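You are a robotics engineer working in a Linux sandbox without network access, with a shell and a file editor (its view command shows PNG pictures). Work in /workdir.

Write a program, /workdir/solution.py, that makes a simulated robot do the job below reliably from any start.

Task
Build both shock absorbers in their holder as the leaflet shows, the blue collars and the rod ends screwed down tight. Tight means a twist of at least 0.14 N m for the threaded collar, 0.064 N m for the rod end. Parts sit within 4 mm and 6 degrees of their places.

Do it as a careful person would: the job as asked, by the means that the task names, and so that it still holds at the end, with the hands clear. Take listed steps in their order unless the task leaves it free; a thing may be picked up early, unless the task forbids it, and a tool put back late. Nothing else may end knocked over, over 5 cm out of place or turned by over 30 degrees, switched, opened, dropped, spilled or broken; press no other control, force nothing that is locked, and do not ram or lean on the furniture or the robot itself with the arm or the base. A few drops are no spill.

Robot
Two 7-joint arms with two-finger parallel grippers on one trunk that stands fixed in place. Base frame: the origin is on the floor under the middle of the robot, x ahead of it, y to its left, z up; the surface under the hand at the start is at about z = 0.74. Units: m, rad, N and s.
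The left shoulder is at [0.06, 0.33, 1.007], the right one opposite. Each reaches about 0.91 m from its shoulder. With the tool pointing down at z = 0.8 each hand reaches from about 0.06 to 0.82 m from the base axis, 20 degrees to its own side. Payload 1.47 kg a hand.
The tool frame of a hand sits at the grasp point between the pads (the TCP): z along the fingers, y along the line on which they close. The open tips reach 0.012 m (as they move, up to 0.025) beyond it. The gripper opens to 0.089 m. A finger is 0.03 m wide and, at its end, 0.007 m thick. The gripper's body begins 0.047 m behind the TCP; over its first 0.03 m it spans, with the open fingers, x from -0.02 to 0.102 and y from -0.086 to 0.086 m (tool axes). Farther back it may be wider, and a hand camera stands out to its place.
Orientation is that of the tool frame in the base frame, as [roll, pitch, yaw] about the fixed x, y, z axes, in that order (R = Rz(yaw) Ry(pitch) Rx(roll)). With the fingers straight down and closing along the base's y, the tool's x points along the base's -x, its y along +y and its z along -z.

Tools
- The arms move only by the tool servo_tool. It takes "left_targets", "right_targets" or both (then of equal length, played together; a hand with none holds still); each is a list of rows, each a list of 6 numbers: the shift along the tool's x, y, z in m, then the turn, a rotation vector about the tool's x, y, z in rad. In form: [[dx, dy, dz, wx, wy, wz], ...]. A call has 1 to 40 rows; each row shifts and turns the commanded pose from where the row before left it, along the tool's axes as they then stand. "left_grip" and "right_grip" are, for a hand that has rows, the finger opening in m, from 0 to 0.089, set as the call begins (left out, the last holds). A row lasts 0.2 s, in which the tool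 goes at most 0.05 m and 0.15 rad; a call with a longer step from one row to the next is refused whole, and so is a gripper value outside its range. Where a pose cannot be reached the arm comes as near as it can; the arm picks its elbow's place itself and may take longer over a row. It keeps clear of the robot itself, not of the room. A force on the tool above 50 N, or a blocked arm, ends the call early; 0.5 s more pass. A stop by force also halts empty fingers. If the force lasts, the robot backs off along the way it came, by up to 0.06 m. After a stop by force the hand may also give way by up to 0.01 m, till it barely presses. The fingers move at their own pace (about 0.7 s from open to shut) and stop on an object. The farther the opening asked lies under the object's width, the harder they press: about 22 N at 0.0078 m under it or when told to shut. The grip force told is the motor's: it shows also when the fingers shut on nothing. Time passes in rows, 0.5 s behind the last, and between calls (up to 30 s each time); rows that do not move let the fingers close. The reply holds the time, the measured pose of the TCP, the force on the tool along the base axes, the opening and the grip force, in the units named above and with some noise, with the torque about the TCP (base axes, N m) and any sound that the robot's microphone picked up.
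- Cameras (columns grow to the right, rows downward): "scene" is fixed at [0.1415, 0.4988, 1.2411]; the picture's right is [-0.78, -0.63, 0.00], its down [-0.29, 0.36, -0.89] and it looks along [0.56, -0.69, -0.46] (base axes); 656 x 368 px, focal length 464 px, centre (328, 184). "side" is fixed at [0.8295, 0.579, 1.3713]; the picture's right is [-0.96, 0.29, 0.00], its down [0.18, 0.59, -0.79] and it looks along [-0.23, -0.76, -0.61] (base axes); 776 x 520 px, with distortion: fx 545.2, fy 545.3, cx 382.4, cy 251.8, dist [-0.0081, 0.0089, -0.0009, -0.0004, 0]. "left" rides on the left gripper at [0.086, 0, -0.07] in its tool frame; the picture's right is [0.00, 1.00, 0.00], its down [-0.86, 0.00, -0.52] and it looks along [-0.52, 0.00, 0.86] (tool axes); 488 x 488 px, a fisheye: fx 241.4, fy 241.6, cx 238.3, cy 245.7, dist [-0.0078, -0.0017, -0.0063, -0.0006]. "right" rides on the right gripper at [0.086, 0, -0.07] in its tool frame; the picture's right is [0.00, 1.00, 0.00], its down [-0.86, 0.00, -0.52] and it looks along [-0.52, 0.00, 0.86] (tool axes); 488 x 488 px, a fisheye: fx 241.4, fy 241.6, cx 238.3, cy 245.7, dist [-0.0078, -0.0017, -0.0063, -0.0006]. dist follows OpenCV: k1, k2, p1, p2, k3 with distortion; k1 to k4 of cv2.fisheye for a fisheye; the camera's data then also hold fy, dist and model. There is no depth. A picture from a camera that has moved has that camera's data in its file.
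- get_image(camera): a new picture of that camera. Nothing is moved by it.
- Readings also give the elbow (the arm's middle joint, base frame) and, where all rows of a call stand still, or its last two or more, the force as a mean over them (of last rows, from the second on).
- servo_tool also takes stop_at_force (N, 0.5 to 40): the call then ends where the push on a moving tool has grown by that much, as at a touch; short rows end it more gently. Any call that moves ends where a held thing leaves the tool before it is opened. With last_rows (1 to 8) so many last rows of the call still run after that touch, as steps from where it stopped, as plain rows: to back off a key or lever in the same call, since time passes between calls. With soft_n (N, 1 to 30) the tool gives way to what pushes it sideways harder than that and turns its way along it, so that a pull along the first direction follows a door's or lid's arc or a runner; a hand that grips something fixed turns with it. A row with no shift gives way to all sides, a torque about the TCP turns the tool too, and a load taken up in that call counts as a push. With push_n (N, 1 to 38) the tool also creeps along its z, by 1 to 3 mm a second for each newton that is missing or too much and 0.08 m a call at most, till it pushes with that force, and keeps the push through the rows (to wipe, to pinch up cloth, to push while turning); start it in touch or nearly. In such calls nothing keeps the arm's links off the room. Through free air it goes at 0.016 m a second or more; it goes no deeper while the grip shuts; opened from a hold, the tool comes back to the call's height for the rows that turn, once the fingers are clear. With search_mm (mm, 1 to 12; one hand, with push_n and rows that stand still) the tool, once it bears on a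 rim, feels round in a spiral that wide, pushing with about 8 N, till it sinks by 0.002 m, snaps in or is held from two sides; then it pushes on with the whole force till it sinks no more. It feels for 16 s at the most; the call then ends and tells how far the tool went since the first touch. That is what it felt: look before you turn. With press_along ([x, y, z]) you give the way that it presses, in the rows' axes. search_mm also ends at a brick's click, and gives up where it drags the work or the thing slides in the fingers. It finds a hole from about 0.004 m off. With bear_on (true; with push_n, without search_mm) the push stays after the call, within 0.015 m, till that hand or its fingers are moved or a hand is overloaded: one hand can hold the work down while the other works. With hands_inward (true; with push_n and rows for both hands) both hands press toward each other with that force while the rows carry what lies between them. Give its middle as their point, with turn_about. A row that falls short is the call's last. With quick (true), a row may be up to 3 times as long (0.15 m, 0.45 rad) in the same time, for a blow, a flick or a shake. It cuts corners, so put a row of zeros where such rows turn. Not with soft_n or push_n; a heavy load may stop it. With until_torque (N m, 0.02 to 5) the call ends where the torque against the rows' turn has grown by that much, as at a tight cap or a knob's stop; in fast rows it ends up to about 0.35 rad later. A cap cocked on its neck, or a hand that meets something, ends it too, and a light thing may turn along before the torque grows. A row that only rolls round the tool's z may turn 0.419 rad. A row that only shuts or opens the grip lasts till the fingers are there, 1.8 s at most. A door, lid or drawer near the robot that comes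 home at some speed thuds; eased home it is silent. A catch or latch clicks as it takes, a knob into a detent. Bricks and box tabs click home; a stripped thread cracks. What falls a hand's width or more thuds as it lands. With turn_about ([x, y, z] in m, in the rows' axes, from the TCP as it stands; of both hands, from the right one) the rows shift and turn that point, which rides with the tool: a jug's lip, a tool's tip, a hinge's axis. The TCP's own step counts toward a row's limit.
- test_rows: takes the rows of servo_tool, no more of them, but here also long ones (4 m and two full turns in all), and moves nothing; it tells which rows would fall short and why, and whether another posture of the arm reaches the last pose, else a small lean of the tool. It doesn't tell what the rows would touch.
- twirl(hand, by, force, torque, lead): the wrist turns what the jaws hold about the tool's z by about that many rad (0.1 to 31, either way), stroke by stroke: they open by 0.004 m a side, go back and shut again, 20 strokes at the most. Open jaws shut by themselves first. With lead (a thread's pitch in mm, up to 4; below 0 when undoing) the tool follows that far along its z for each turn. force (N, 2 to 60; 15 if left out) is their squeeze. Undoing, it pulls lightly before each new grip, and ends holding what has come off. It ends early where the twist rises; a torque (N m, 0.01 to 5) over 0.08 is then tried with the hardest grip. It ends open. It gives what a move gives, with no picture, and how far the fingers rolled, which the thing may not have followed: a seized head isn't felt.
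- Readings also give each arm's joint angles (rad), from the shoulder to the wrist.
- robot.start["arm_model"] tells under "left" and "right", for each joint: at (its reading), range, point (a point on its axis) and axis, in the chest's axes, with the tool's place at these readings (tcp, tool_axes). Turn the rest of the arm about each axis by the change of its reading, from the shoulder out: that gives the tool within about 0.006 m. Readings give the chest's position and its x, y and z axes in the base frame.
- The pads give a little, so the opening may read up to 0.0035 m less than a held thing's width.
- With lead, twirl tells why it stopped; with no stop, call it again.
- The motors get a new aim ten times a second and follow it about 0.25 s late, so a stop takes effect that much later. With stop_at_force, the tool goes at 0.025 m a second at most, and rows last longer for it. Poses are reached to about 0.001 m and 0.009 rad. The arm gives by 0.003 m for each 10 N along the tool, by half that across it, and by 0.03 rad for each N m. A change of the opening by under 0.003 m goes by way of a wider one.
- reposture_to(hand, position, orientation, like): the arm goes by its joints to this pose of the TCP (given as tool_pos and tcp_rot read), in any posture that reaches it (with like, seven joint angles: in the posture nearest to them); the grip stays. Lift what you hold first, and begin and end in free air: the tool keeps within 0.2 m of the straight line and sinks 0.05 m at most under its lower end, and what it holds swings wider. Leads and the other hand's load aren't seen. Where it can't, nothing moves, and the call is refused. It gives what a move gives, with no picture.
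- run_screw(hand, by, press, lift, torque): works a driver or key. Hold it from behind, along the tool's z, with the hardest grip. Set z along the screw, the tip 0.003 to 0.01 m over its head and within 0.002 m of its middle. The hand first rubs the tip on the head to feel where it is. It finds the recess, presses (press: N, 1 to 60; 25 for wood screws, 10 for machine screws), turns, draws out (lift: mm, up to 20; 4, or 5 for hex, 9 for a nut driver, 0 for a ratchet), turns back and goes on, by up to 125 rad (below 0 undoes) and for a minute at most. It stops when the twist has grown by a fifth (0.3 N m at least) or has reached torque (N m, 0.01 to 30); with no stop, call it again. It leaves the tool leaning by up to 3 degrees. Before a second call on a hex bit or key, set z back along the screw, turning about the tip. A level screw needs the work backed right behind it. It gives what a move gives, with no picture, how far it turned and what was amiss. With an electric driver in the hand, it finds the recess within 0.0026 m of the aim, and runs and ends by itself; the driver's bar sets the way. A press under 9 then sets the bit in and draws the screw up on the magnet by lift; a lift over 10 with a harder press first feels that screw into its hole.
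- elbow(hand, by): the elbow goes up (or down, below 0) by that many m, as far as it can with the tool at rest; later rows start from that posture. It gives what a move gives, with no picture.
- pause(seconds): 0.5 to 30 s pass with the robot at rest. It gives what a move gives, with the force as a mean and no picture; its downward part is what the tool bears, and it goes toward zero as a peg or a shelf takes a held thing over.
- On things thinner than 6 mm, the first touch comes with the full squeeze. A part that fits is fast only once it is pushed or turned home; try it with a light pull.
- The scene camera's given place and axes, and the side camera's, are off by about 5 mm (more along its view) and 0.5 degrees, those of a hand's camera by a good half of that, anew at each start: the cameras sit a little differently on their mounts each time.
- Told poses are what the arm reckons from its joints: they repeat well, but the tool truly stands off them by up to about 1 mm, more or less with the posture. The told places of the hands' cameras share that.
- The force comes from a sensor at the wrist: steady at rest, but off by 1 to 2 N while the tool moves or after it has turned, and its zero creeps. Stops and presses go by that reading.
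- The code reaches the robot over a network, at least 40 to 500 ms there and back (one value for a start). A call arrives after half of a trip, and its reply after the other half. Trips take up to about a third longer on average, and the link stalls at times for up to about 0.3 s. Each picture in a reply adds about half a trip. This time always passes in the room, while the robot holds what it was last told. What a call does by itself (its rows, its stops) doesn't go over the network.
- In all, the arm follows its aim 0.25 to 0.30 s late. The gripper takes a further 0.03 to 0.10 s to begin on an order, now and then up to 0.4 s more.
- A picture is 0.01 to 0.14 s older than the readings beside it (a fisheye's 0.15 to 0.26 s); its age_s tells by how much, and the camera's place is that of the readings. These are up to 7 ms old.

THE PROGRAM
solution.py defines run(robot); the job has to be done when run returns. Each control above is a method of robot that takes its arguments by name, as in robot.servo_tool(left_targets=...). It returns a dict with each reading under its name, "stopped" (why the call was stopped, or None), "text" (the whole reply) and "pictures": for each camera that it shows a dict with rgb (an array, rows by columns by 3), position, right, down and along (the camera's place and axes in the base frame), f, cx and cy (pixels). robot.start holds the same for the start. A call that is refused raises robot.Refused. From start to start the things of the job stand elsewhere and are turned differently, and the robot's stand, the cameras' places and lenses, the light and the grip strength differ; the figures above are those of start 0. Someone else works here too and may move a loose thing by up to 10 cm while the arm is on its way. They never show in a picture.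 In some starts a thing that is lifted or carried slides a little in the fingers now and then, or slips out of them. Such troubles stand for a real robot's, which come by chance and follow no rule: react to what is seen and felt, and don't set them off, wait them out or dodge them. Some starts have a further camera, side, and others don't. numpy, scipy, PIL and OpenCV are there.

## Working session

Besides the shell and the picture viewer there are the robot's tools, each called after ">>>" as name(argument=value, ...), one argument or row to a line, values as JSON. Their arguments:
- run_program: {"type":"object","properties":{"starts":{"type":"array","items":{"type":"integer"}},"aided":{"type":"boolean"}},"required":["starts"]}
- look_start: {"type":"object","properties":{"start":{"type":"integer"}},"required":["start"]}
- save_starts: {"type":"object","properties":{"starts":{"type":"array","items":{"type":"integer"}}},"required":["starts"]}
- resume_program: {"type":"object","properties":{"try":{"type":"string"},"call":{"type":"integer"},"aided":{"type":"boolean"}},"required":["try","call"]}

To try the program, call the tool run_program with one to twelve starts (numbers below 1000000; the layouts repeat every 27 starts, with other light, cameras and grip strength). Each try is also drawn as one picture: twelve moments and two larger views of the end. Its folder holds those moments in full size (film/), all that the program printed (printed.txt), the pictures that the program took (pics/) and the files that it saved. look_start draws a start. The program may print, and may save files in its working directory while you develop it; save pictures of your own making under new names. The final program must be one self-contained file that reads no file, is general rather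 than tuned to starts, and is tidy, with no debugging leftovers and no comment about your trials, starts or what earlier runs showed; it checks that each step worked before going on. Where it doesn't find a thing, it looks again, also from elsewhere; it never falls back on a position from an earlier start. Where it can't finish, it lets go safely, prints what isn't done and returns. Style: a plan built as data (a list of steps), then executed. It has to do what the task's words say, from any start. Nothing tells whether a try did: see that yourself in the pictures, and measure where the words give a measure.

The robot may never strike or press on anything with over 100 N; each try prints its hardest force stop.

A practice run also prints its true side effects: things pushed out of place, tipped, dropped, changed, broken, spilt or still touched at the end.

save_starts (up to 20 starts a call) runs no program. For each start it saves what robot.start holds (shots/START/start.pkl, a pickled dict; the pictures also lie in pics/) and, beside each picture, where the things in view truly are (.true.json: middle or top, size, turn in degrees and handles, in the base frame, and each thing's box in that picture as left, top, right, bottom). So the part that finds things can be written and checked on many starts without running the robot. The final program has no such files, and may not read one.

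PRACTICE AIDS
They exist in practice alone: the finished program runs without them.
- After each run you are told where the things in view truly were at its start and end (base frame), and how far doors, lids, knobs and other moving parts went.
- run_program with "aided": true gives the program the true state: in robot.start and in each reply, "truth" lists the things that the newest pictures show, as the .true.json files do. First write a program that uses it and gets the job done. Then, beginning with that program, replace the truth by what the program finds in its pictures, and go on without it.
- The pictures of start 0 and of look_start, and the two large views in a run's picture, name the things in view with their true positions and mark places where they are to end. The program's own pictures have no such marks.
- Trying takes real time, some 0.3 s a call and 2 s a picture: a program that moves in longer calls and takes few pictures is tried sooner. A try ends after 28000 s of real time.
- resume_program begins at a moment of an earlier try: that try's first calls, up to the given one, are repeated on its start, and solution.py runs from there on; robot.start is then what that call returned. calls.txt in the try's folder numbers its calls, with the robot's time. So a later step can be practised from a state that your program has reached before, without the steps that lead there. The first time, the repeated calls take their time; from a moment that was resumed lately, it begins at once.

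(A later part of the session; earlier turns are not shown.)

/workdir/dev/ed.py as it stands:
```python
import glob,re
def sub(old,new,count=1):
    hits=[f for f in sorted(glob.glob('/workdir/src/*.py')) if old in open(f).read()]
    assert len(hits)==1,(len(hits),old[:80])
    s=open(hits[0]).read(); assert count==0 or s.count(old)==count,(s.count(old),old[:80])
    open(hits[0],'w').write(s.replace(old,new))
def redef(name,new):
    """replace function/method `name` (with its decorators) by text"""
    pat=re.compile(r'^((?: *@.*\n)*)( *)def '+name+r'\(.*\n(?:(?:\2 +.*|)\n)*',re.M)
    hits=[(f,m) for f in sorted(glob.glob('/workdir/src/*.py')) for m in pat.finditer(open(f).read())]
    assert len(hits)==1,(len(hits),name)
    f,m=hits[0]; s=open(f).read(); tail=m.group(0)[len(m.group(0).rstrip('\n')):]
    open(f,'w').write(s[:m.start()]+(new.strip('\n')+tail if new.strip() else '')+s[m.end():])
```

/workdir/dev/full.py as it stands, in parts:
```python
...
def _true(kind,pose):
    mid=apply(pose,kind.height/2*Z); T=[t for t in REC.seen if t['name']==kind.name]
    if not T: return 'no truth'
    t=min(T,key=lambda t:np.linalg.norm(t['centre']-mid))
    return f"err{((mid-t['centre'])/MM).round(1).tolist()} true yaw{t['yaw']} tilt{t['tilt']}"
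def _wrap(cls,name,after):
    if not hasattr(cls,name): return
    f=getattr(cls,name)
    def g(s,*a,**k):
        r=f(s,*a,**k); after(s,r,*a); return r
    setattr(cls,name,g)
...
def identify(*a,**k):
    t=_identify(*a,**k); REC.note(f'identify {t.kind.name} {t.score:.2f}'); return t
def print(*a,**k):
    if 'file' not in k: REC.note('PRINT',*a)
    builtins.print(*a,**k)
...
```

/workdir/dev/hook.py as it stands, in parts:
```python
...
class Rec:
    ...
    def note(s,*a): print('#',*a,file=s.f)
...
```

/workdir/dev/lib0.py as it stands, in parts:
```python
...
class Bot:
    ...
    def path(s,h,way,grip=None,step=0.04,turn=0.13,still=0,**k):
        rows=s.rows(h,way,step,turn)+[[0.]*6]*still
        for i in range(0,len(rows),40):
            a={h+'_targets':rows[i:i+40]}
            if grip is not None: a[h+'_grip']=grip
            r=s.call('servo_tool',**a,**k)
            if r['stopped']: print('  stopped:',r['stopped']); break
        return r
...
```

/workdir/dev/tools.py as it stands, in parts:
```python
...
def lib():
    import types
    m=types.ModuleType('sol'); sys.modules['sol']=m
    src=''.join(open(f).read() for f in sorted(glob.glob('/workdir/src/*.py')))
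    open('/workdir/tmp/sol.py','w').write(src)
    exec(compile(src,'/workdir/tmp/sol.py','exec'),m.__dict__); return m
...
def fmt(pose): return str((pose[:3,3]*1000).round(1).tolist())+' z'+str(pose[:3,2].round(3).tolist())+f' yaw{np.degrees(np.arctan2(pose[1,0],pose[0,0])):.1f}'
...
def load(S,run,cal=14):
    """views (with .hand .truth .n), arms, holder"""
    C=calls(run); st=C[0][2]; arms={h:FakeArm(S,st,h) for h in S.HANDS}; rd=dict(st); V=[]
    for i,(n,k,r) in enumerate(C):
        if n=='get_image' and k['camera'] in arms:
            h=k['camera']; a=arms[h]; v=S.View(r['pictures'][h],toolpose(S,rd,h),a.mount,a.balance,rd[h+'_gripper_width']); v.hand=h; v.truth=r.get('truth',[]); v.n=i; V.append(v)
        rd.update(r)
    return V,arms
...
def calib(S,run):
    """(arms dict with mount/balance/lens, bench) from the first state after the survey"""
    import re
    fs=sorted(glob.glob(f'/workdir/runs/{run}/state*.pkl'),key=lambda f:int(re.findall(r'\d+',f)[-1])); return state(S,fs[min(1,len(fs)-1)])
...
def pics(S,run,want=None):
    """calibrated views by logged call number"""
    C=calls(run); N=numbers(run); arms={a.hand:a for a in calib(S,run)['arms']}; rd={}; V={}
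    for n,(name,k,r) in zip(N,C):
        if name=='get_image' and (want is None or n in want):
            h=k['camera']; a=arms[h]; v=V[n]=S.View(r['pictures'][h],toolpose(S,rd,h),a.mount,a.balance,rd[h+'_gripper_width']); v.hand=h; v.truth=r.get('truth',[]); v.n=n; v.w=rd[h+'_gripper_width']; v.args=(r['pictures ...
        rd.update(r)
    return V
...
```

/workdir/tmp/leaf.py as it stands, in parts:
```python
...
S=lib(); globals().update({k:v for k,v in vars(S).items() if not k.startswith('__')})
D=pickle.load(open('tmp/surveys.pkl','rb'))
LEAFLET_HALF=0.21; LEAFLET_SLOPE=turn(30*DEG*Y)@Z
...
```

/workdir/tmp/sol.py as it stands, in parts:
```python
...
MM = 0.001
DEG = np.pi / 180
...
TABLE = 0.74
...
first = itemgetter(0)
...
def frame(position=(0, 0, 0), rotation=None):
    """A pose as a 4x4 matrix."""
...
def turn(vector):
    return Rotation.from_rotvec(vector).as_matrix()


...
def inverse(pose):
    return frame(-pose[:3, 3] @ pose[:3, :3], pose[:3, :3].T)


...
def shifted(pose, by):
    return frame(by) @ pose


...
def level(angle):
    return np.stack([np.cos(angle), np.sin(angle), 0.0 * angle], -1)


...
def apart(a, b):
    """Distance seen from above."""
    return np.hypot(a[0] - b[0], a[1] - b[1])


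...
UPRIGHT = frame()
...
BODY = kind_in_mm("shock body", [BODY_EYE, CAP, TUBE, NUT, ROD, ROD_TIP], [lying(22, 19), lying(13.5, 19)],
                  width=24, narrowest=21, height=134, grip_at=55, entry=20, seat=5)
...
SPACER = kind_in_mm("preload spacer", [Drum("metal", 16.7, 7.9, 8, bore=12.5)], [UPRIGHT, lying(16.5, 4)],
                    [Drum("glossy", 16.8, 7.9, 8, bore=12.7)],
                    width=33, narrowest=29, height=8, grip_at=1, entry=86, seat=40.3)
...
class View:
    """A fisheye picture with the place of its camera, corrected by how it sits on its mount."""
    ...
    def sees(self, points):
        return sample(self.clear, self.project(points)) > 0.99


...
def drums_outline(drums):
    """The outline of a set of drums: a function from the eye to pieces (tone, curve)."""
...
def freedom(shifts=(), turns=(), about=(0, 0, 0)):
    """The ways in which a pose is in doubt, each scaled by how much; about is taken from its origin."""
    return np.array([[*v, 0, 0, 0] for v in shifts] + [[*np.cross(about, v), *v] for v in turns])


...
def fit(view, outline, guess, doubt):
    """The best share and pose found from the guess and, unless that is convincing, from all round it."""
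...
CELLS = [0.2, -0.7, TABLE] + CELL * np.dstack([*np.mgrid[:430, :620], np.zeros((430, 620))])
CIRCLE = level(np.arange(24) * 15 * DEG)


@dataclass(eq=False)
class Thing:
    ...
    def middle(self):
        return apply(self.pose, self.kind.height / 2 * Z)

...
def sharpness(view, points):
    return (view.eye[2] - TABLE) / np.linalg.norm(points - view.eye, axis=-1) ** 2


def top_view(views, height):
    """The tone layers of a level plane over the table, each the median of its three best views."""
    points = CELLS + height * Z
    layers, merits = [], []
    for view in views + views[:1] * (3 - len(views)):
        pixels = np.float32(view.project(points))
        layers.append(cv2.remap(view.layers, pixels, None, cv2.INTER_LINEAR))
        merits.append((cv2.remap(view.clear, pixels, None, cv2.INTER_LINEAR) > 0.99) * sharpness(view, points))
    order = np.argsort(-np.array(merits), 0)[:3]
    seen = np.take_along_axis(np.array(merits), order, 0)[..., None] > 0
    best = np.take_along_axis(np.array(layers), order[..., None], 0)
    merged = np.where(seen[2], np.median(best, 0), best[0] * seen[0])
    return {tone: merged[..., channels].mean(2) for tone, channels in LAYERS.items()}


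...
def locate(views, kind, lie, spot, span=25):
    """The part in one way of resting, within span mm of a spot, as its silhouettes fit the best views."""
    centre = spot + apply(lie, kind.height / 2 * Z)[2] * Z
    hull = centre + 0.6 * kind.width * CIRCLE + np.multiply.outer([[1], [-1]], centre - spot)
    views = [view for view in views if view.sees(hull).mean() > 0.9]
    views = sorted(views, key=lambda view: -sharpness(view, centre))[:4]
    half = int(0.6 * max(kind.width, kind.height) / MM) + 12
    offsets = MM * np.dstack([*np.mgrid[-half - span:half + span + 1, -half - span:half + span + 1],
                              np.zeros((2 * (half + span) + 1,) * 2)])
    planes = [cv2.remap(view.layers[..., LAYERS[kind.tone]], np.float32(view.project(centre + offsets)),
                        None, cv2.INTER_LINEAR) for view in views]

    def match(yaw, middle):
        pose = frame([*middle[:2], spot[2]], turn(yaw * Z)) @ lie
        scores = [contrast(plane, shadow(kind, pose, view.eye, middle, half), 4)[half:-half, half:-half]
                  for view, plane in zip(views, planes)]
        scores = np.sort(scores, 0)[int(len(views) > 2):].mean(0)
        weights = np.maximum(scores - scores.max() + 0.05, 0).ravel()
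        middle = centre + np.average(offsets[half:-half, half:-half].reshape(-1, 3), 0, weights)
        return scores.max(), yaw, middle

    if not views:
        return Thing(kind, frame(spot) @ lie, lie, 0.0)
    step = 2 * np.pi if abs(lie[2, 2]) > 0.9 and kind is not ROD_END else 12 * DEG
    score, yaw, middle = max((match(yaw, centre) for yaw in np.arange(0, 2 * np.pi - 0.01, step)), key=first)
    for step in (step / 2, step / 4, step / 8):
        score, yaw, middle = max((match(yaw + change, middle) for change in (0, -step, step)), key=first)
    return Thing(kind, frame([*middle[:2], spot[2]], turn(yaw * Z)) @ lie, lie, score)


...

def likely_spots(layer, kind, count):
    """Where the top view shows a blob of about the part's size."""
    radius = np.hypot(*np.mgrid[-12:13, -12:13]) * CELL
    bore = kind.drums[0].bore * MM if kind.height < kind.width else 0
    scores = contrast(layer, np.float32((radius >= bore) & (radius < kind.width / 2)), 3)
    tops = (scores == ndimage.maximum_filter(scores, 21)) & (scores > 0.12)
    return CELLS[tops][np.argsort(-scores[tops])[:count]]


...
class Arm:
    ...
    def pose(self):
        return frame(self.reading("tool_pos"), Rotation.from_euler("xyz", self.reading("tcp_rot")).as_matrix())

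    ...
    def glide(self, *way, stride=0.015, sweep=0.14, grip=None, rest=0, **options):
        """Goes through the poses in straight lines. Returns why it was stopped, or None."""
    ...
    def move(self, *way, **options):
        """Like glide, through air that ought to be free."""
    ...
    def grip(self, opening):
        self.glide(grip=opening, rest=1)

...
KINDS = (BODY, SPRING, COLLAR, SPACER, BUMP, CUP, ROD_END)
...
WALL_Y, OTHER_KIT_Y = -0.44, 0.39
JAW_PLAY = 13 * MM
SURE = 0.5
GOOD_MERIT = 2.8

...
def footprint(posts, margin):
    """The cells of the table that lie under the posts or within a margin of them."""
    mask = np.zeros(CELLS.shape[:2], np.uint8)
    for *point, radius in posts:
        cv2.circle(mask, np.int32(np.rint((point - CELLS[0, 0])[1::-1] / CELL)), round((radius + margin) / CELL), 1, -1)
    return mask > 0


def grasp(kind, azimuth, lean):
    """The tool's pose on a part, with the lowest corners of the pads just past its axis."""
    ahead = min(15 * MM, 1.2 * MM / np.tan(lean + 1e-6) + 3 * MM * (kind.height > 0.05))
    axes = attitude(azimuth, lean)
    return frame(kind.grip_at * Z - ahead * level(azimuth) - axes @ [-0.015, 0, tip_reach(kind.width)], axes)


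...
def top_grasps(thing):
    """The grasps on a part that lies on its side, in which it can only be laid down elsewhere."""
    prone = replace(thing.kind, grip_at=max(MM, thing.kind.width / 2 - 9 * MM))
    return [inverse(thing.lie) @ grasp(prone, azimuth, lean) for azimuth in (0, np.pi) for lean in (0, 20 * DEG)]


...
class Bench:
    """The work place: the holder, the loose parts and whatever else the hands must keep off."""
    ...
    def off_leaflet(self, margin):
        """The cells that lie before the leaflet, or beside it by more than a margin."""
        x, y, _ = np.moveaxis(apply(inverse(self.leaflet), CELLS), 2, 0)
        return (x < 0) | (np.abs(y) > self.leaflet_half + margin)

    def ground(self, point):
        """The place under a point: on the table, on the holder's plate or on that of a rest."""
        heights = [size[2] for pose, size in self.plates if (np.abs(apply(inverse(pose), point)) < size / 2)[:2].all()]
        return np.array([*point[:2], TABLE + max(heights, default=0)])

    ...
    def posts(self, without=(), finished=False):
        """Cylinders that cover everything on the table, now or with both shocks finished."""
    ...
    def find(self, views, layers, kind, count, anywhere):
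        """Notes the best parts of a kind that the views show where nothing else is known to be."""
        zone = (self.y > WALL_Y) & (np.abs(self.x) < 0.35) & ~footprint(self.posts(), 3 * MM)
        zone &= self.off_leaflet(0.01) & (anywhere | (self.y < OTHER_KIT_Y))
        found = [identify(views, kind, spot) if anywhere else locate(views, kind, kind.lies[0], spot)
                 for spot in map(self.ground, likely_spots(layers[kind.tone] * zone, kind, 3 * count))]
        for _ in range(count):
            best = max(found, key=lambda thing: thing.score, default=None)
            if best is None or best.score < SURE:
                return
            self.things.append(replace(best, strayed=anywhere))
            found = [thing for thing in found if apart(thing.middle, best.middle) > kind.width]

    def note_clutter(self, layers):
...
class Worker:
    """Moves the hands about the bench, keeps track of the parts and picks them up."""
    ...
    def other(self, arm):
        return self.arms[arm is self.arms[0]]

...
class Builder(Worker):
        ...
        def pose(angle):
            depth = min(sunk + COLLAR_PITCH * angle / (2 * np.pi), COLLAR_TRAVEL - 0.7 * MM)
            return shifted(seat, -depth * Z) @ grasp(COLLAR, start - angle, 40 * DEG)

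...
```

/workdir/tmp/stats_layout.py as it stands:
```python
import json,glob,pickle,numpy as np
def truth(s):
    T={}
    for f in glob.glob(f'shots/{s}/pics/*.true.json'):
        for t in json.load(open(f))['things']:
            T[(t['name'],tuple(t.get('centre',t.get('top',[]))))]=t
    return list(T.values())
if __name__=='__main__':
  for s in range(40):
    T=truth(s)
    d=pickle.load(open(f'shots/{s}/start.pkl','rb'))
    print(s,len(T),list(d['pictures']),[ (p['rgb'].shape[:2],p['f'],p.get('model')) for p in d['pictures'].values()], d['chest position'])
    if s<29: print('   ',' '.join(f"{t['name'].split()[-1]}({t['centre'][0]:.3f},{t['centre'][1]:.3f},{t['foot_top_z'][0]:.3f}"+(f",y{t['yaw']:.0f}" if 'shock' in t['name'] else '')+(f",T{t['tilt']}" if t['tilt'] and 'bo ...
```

```bash
cd /workdir && cat > tmp/e.py <<'E'
from ed import *
sub('''def top_view(views, height):''','''def best_views(views, kind, middle):
    """The views that show all of a part, the sharpest first."""
    hull = middle + 0.6 * kind.width * CIRCLE + np.multiply.outer([[1], [-1]], (middle[2] - TABLE) * Z)
    return sorted((view for view in views if view.sees(hull).mean() > 0.9), key=lambda view: -sharpness(view, middle))


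def top_view(views, height):''')
sub('''    hull = centre + 0.6 * kind.width * CIRCLE + np.multiply.outer([[1], [-1]], centre - spot)
    views = [view for view in views if view.sees(hull).mean() > 0.9]
    views = sorted(views, key=lambda view: -sharpness(view, centre))[:4]
''','''    views = best_views(views, kind, centre)[:4]
''')
sub('''def likely_spots(''','''def convinces(views, thing):
    """Whether a part stands out well or, if it is a faint ring, at least shows both its rims in two views."""
    if thing.kind is not SPACER or not 0.5 * SURE < thing.score < SURE:
        return thing.score >= SURE
    shares = [fit(view, drums_outline(SPACER.face), thing.pose, freedom([2 * MM * X, 2 * MM * Y]))[0]
              for view in best_views(views, SPACER, thing.middle)[:3]]
    return sum(share > 0.75 for share in shares) >= 2


def likely_spots(''')
sub("SURE = 0.5\n","")
sub("CIRCLE = level(np.arange(24) * 15 * DEG)\n","CIRCLE = level(np.arange(24) * 15 * DEG)\nSURE = 0.5\n")
sub('''        for _ in range(count):
            best = max(found, key=lambda thing: thing.score, default=None)
            if best is None or best.score < SURE:
                return
            self.things.append(replace(best, strayed=anywhere))
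            found = [thing for thing in found if apart(thing.middle, best.middle) > kind.width]
''','''        noted = []
        for thing in sorted(found, key=lambda thing: -thing.score):
            new = all(apart(thing.middle, other.middle) > kind.width for other in noted)
            if new and len(noted) < count and convinces(views, thing):
                noted.append(replace(thing, strayed=anywhere))
        self.things += noted
''')
E
./py tmp/e.py; cat > tmp/sp.py <<'E'
from tools import *
import sys; sys.path.insert(0,'tmp')
from stats_layout import truth
S=lib(); globals().update({k:v for k,v in vars(S).items() if not k.startswith('__')})
D=pickle.load(open('tmp/surveys.pkl','rb'))
if 'v2' not in D:
    for run,(h,A) in D.items():
        for i,a in enumerate(A):
            p=a[0]; cam=frame(p['position'],np.stack([p[k] for k in('right','down','along')],1)); A[i]=(p,cam@inverse(a[1]),*a[2:])
    for n in (43,45,46,47,49,50,51,54):
        run=f'029_start{n}'; V=list(pics(S,run,range(36)).values())[1:15]; D[run]=(calib(S,run)['bench'].holder,[v.args for v in V])
    D['v2']=1; pickle.dump(D,open('tmp/surveys.pkl','wb'))
del D['v2']
for run,(h,A) in D.items():
    V=[View(*a) for a in A]; b=Bench(h,h@frame(0.16*X)); L=top_view(V,0.01); T=[t for t in truth(int(run[9:])%27) if t['name']==SPACER.name]
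    for k in KINDS[:3]: b.find(V,L,k,2,False)
    zone=(b.y>WALL_Y)&(abs(b.x)<0.35)&~footprint(b.posts(),3*MM)&b.off_leaflet(0.01); o=[]
    for s in likely_spots(L['metal']*zone,SPACER,6):
        t=locate(V,SPACER,UPRIGHT,b.ground(s)); ok=min(apart(t.middle,x['centre']) for x in T)<0.004
        if t.score>0.25 and (t.score<0.6 or not ok): o.append(('T' if ok else 'f')+f'{t.score:.2f}'+str([round(fit(v,drums_outline(SPACER.face),t.pose,freedom([2*MM*X,2*MM*Y]))[0]*100) for v in best_views(V,SPACER,t.middle)[:3]]))
    print(run[9:],*o,end='; ')
E
time ./py tmp/sp.py; cat tmp/top.txt
```

```text
38 f0.29[39, 48, 28] f0.33[27, 31, 31]; 37 f0.34[39, 45, 34] f0.32[35, 32, 32]; 33 f0.34[45, 46, 34] f0.33[28, 45, 34]; 32 f0.31[33, 36, 28] f0.32[43, 38, 31]; 31 f0.33[39, 46, 48] f0.30[29, 30, 29]; 38 f0.33[31, 34, 33] f0.27[32, 31, 40]; 36 f0.33[46, 45, 31] f0.33[36, 28, 33]; 35 f0.35[40, 43, 34] f0.32[35, 37, 40]; 30 f0.32[40, 33, 42] f0.32[32, 30, 29]; 29 f0.32[31, 40, 32] f0.32[51, 47, 51]; 15 f0.33[32, 52, 33] f0.32[39, 33, 41]; 14 f0.31[34, 36, 27] f0.31[26, 28, 33]; 13 f0.34[36, 38, 35] f0.31[30, 29, 31]; 9 f0.32[31, 35, 35] f0.30[44, 36, 30]; 7 f0.31[49, 58, 33] f0.32[24, 38, 33]; 22 f0.31[46, 43, 32] f0.32[40, 34, 41]; 21 f0.35[30, 45, 31] f0.33[43, 34, 28]; 19 f0.33[32, 43, 40] f0.30[30, 33, 27]; 17 f0.34[30, 33, 34] f0.32[34, 32, 40]; 12 f0.32[35, 39, 33] f0.33[43, 43, 33]; 10 f0.34[30, 28, 32] f0.33[53, 52, 33]; 5 f0.35[35, 28, 36] f0.35[47, 54, 35]; 3 f0.32[31, 34, 34] f0.31[25, 28, 29]; 0 f0.33[45, 49, 29] f0.33[30, 28, 38]; 43 f0.33[34, 33, 29] f0.33[43, 38, 46]; 45 T0.45[100, 100, 79] f0.34[34, 44, 34]; 46 f0.32[26, 30, 31]; 47 f0.32[38, 33, 31] f0.33[46, 35, 34]; 49 f0.29[50, 38, 29] f0.31[29, 27, 32]; 50 f0.32[36, 42, 34] f0.30[29, 31, 39]; 51 f0.32[32, 31,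 35] f0.32[38, 41, 33]; 54 f0.31[30, 32, 29] f0.32[35, 26, 32]; 0 ok 10; 2 ok 6; 4 ok 12; 6 ok 7; start the left rod end: there is no room to grip the rod end
start the left rod end: there is no room to grip the rod end
   [0.705 0.099 0.746] left 64 [(-3, -3, 55, 1), (-3, -3, 54, 1), (-3, -3, 52, 1), (-3, -3, 50, 1)]
   [0.705 0.099 0.746] right 64 []
   [ 0.719 -0.132  0.756] left 0 [(9, 9, 31, 1), (5, 5, 34, 1), (4, 4, 37, 1), (2, 2, 37, 1)]
   [ 0.719 -0.132  0.756] right 0 [(29, 29, 41, 0), (28, 28, 39, 0), (25, 25, 38, 0), (23, 23, 29, 0)]
8 FAIL (0.63, -0.16) 0 5
10 ok 9; 12 ok 9; 14 ok 9; 16 ok 8; 18 ok 10; start the left rod end: there is no room to grip the rod end
start the left rod end: there is no room to grip the rod end
   [0.746 0.289 0.746] left 31 []
   [0.746 0.289 0.746] right 31 []
   [ 0.625 -0.293  0.756] left 0 [(27, 27, 138, 1), (26, 26, 135, 1), (24, 24, 137, 1), (22, 22, 136, 1)]
   [ 0.625 -0.293  0.756] right 0 [(54, 54, 59, 1), (54, 54, 59, 1), (54, 54, 59, 1), (54, 54, 59, 1)]
20 FAIL (0.63, -0.06) 0 3
22 ok 10; 24 ok 6; 26 ok 10; start the right rod end: there is no room to grip the rod end
start the right rod end: there is no room to grip the rod end
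   [ 0.746 -0.114  0.746] left 20 []
   [ 0.746 -0.114  0.746] right 20 []
1 FAIL (0.63, -0.06) 0 5
fit the right coil spring: there is no room to grip the coil spring
   [ 0.71  -0.291  0.755] left -112 []
   [ 0.71  -0.291  0.755] right -112 [(-1, -1, 0, 1), (-2, -2, 26, 1), (-2, -2, 24, 1), (-2, -2, 22, 1)]
3 FAIL (0.63, -0.06) 0 2
fit the left bump stop: there is no room to grip the bump stop
   [ 0.742 -0.037  0.748] left 0 []
   [ 0.742 -0.037  0.748] right 0 []
   [ 0.615 -0.3    0.746] left 0 [(24, 24, 113, 1), (23, 28, 117, 1), (21, 27, 121, 1), (19, 19, 109, 1)]
   [ 0.615 -0.3    0.746] right 0 [(39, 39, 57, 1), (39, 39, 57, 1), (37, 45, 57, 1), (37, 45, 57, 1)]
5 FAIL (0.63, -0.06) [155. -25.  -4.] 3
7 ok 10; 9 ok 5; fit the left bump stop: there is no room to grip the bump stop
fit the left bump stop: there is no room to grip the bump stop
   [0.717 0.046 0.748] left -152 [(-10, -10, 67, 1), (-11, -11, 66, 1), (-12, -12, 64, 1), (-14, -14, 64, 1)]
   [0.717 0.046 0.748] right -152 [(0, 0, 68, 1), (0, 0, 67, 1), (-1, -1, 69, 1), (-1, -1, 66, 1)]
   [ 0.771 -0.157  0.746] left 0 [(-28, -28, 10, 1), (-29, -29, 11, 1), (-29, -29, 5, 1), (-30, -30, 9, 1)]
   [ 0.771 -0.157  0.746] right 0 [(14, 14, 14, 1), (13, 13, 13, 1), (12, 12, 12, 1), (11, 11, 11, 1)]
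11 FAIL (0.63, -0.06) [167  51   1] 3
13 ok 5; fit the left spring cup: there is no room to grip the spring cup
fit the left spring cup: there is no room to grip the spring cup
   [0.76  0.069 0.756] left 61 [(5, 5, 5, 1), (4, 4, 4, 1), (2, 2, 2, 1), (0, 0, 7, 1)]
   [0.76  0.069 0.756] right 61 []
   [ 0.574 -0.369  0.746] left 0 [(74, 74, 74, 1), (46, 46, 105, 1), (46, 46, 102, 1)]
   [ 0.574 -0.369  0.746] right 0 [(73, 73, 73, 1), (72, 72, 72, 1), (72, 72, 72, 1), (71, 71, 76, 1)]
15 FAIL (0.63, -0.06) 0 5
fit the left coil spring: there is no room to grip the coil spring
   [0.663 0.278 0.755] left -176 [(13, 13, 122, 1), (12, 12, 121, 1), (11, 11, 123, 1), (10, 10, 124, 1)]
   [0.663 0.278 0.755] right -176 [(5, 5, 131, 1), (5, 5, 130, 1), (5, 5, 130, 1), (4, 4, 134, 1)]
   [0.681 0.118 0.778] left 0 [(75, 79, 91, 1), (74, 77, 93, 1), (73, 77, 89, 1), (73, 73, 97, 0)]
   [0.681 0.118 0.778] right 0 [(82, 93, 120, 1), (79, 88, 122, 1), (74, 74, 118, 1), (73, 73, 124, 1)]
17 FAIL (0.63, -0.06) 0 1
19 ok 10; 21 ok 7; 23 ok 12; 25 ok 8; 
real	4m51.511s
user	3m19.846s
sys	0m5.468s
```

```bash
cd /workdir && cat > tmp/e.py <<'E'
from ed import *
sub("for azimuth in (0, np.pi) for lean in (0, 20 * DEG)]","for azimuth in (0, np.pi) for lean in (0, 20, 40)]")
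sub("grasp(prone, azimuth, lean)","grasp(prone, azimuth, lean * DEG)")
E
./py tmp/e.py; cat > dev/drop.py <<'E'
# ---- forced drops (development only)
_N=int(os.getcwd().split('start')[-1]); _rng=np.random.default_rng(_N); _done=set(); _cur=['']
_carry2=carry_out
def carry_out(b,step): _cur[0]=step.title; return _carry2(b,step)
_pick=Worker.pick
PDROP=0.6
def _pk(s,thing,arms,grasps):
    arm=_pick(s,thing,arms,grasps); k=thing.kind
    if _cur[0] not in _done:
        _done.add(_cur[0])
        if _rng.random()<PDROP and (k is not BODY or _N%3==0):
            h=_rng.uniform(0.02,0.1); arm.move(shifted(arm.aim,h*Z)); held,arm.held=arm.held,None
            REC.note('DROP',k.name,round(h,3),fmt(arm.pose@held.pose))
            arm.glide(shifted(arm.aim,0.02*Z)@frame(rotation=turn(_rng.normal(0,3*DEG,3))),grip=arm.opening+0.004); arm.glide(shifted(arm.aim,0.05*Z)); arm.held=held; arm.grip(0.0)
    return arm
Worker.pick=_pk
def _srch(s,r):
    for t in s.bench.things:
        if t.strayed and not hasattr(t,'logged'): t.logged=1; REC.note('FOUND',t.kind.name,fmt(t.pose),round(t.score,2),_true(t.kind,t.pose))
_wrap(Worker,'search',_srch)
def print(*a,**k):
    if 'file' in k: return builtins.print(*a,**k)
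    REC.note('PRINT',*a)
    if 'Not done' in a[0] or 'Both' in a[0]: builtins.print(*a)
E
./mk dev/full.py dev/drop.py; ./py dev/mock.py 3; MODE=roll ./py dev/mock.py 23 5
```

```text
3 ok 1; 23 ok 2; 5 ok 3; 
```

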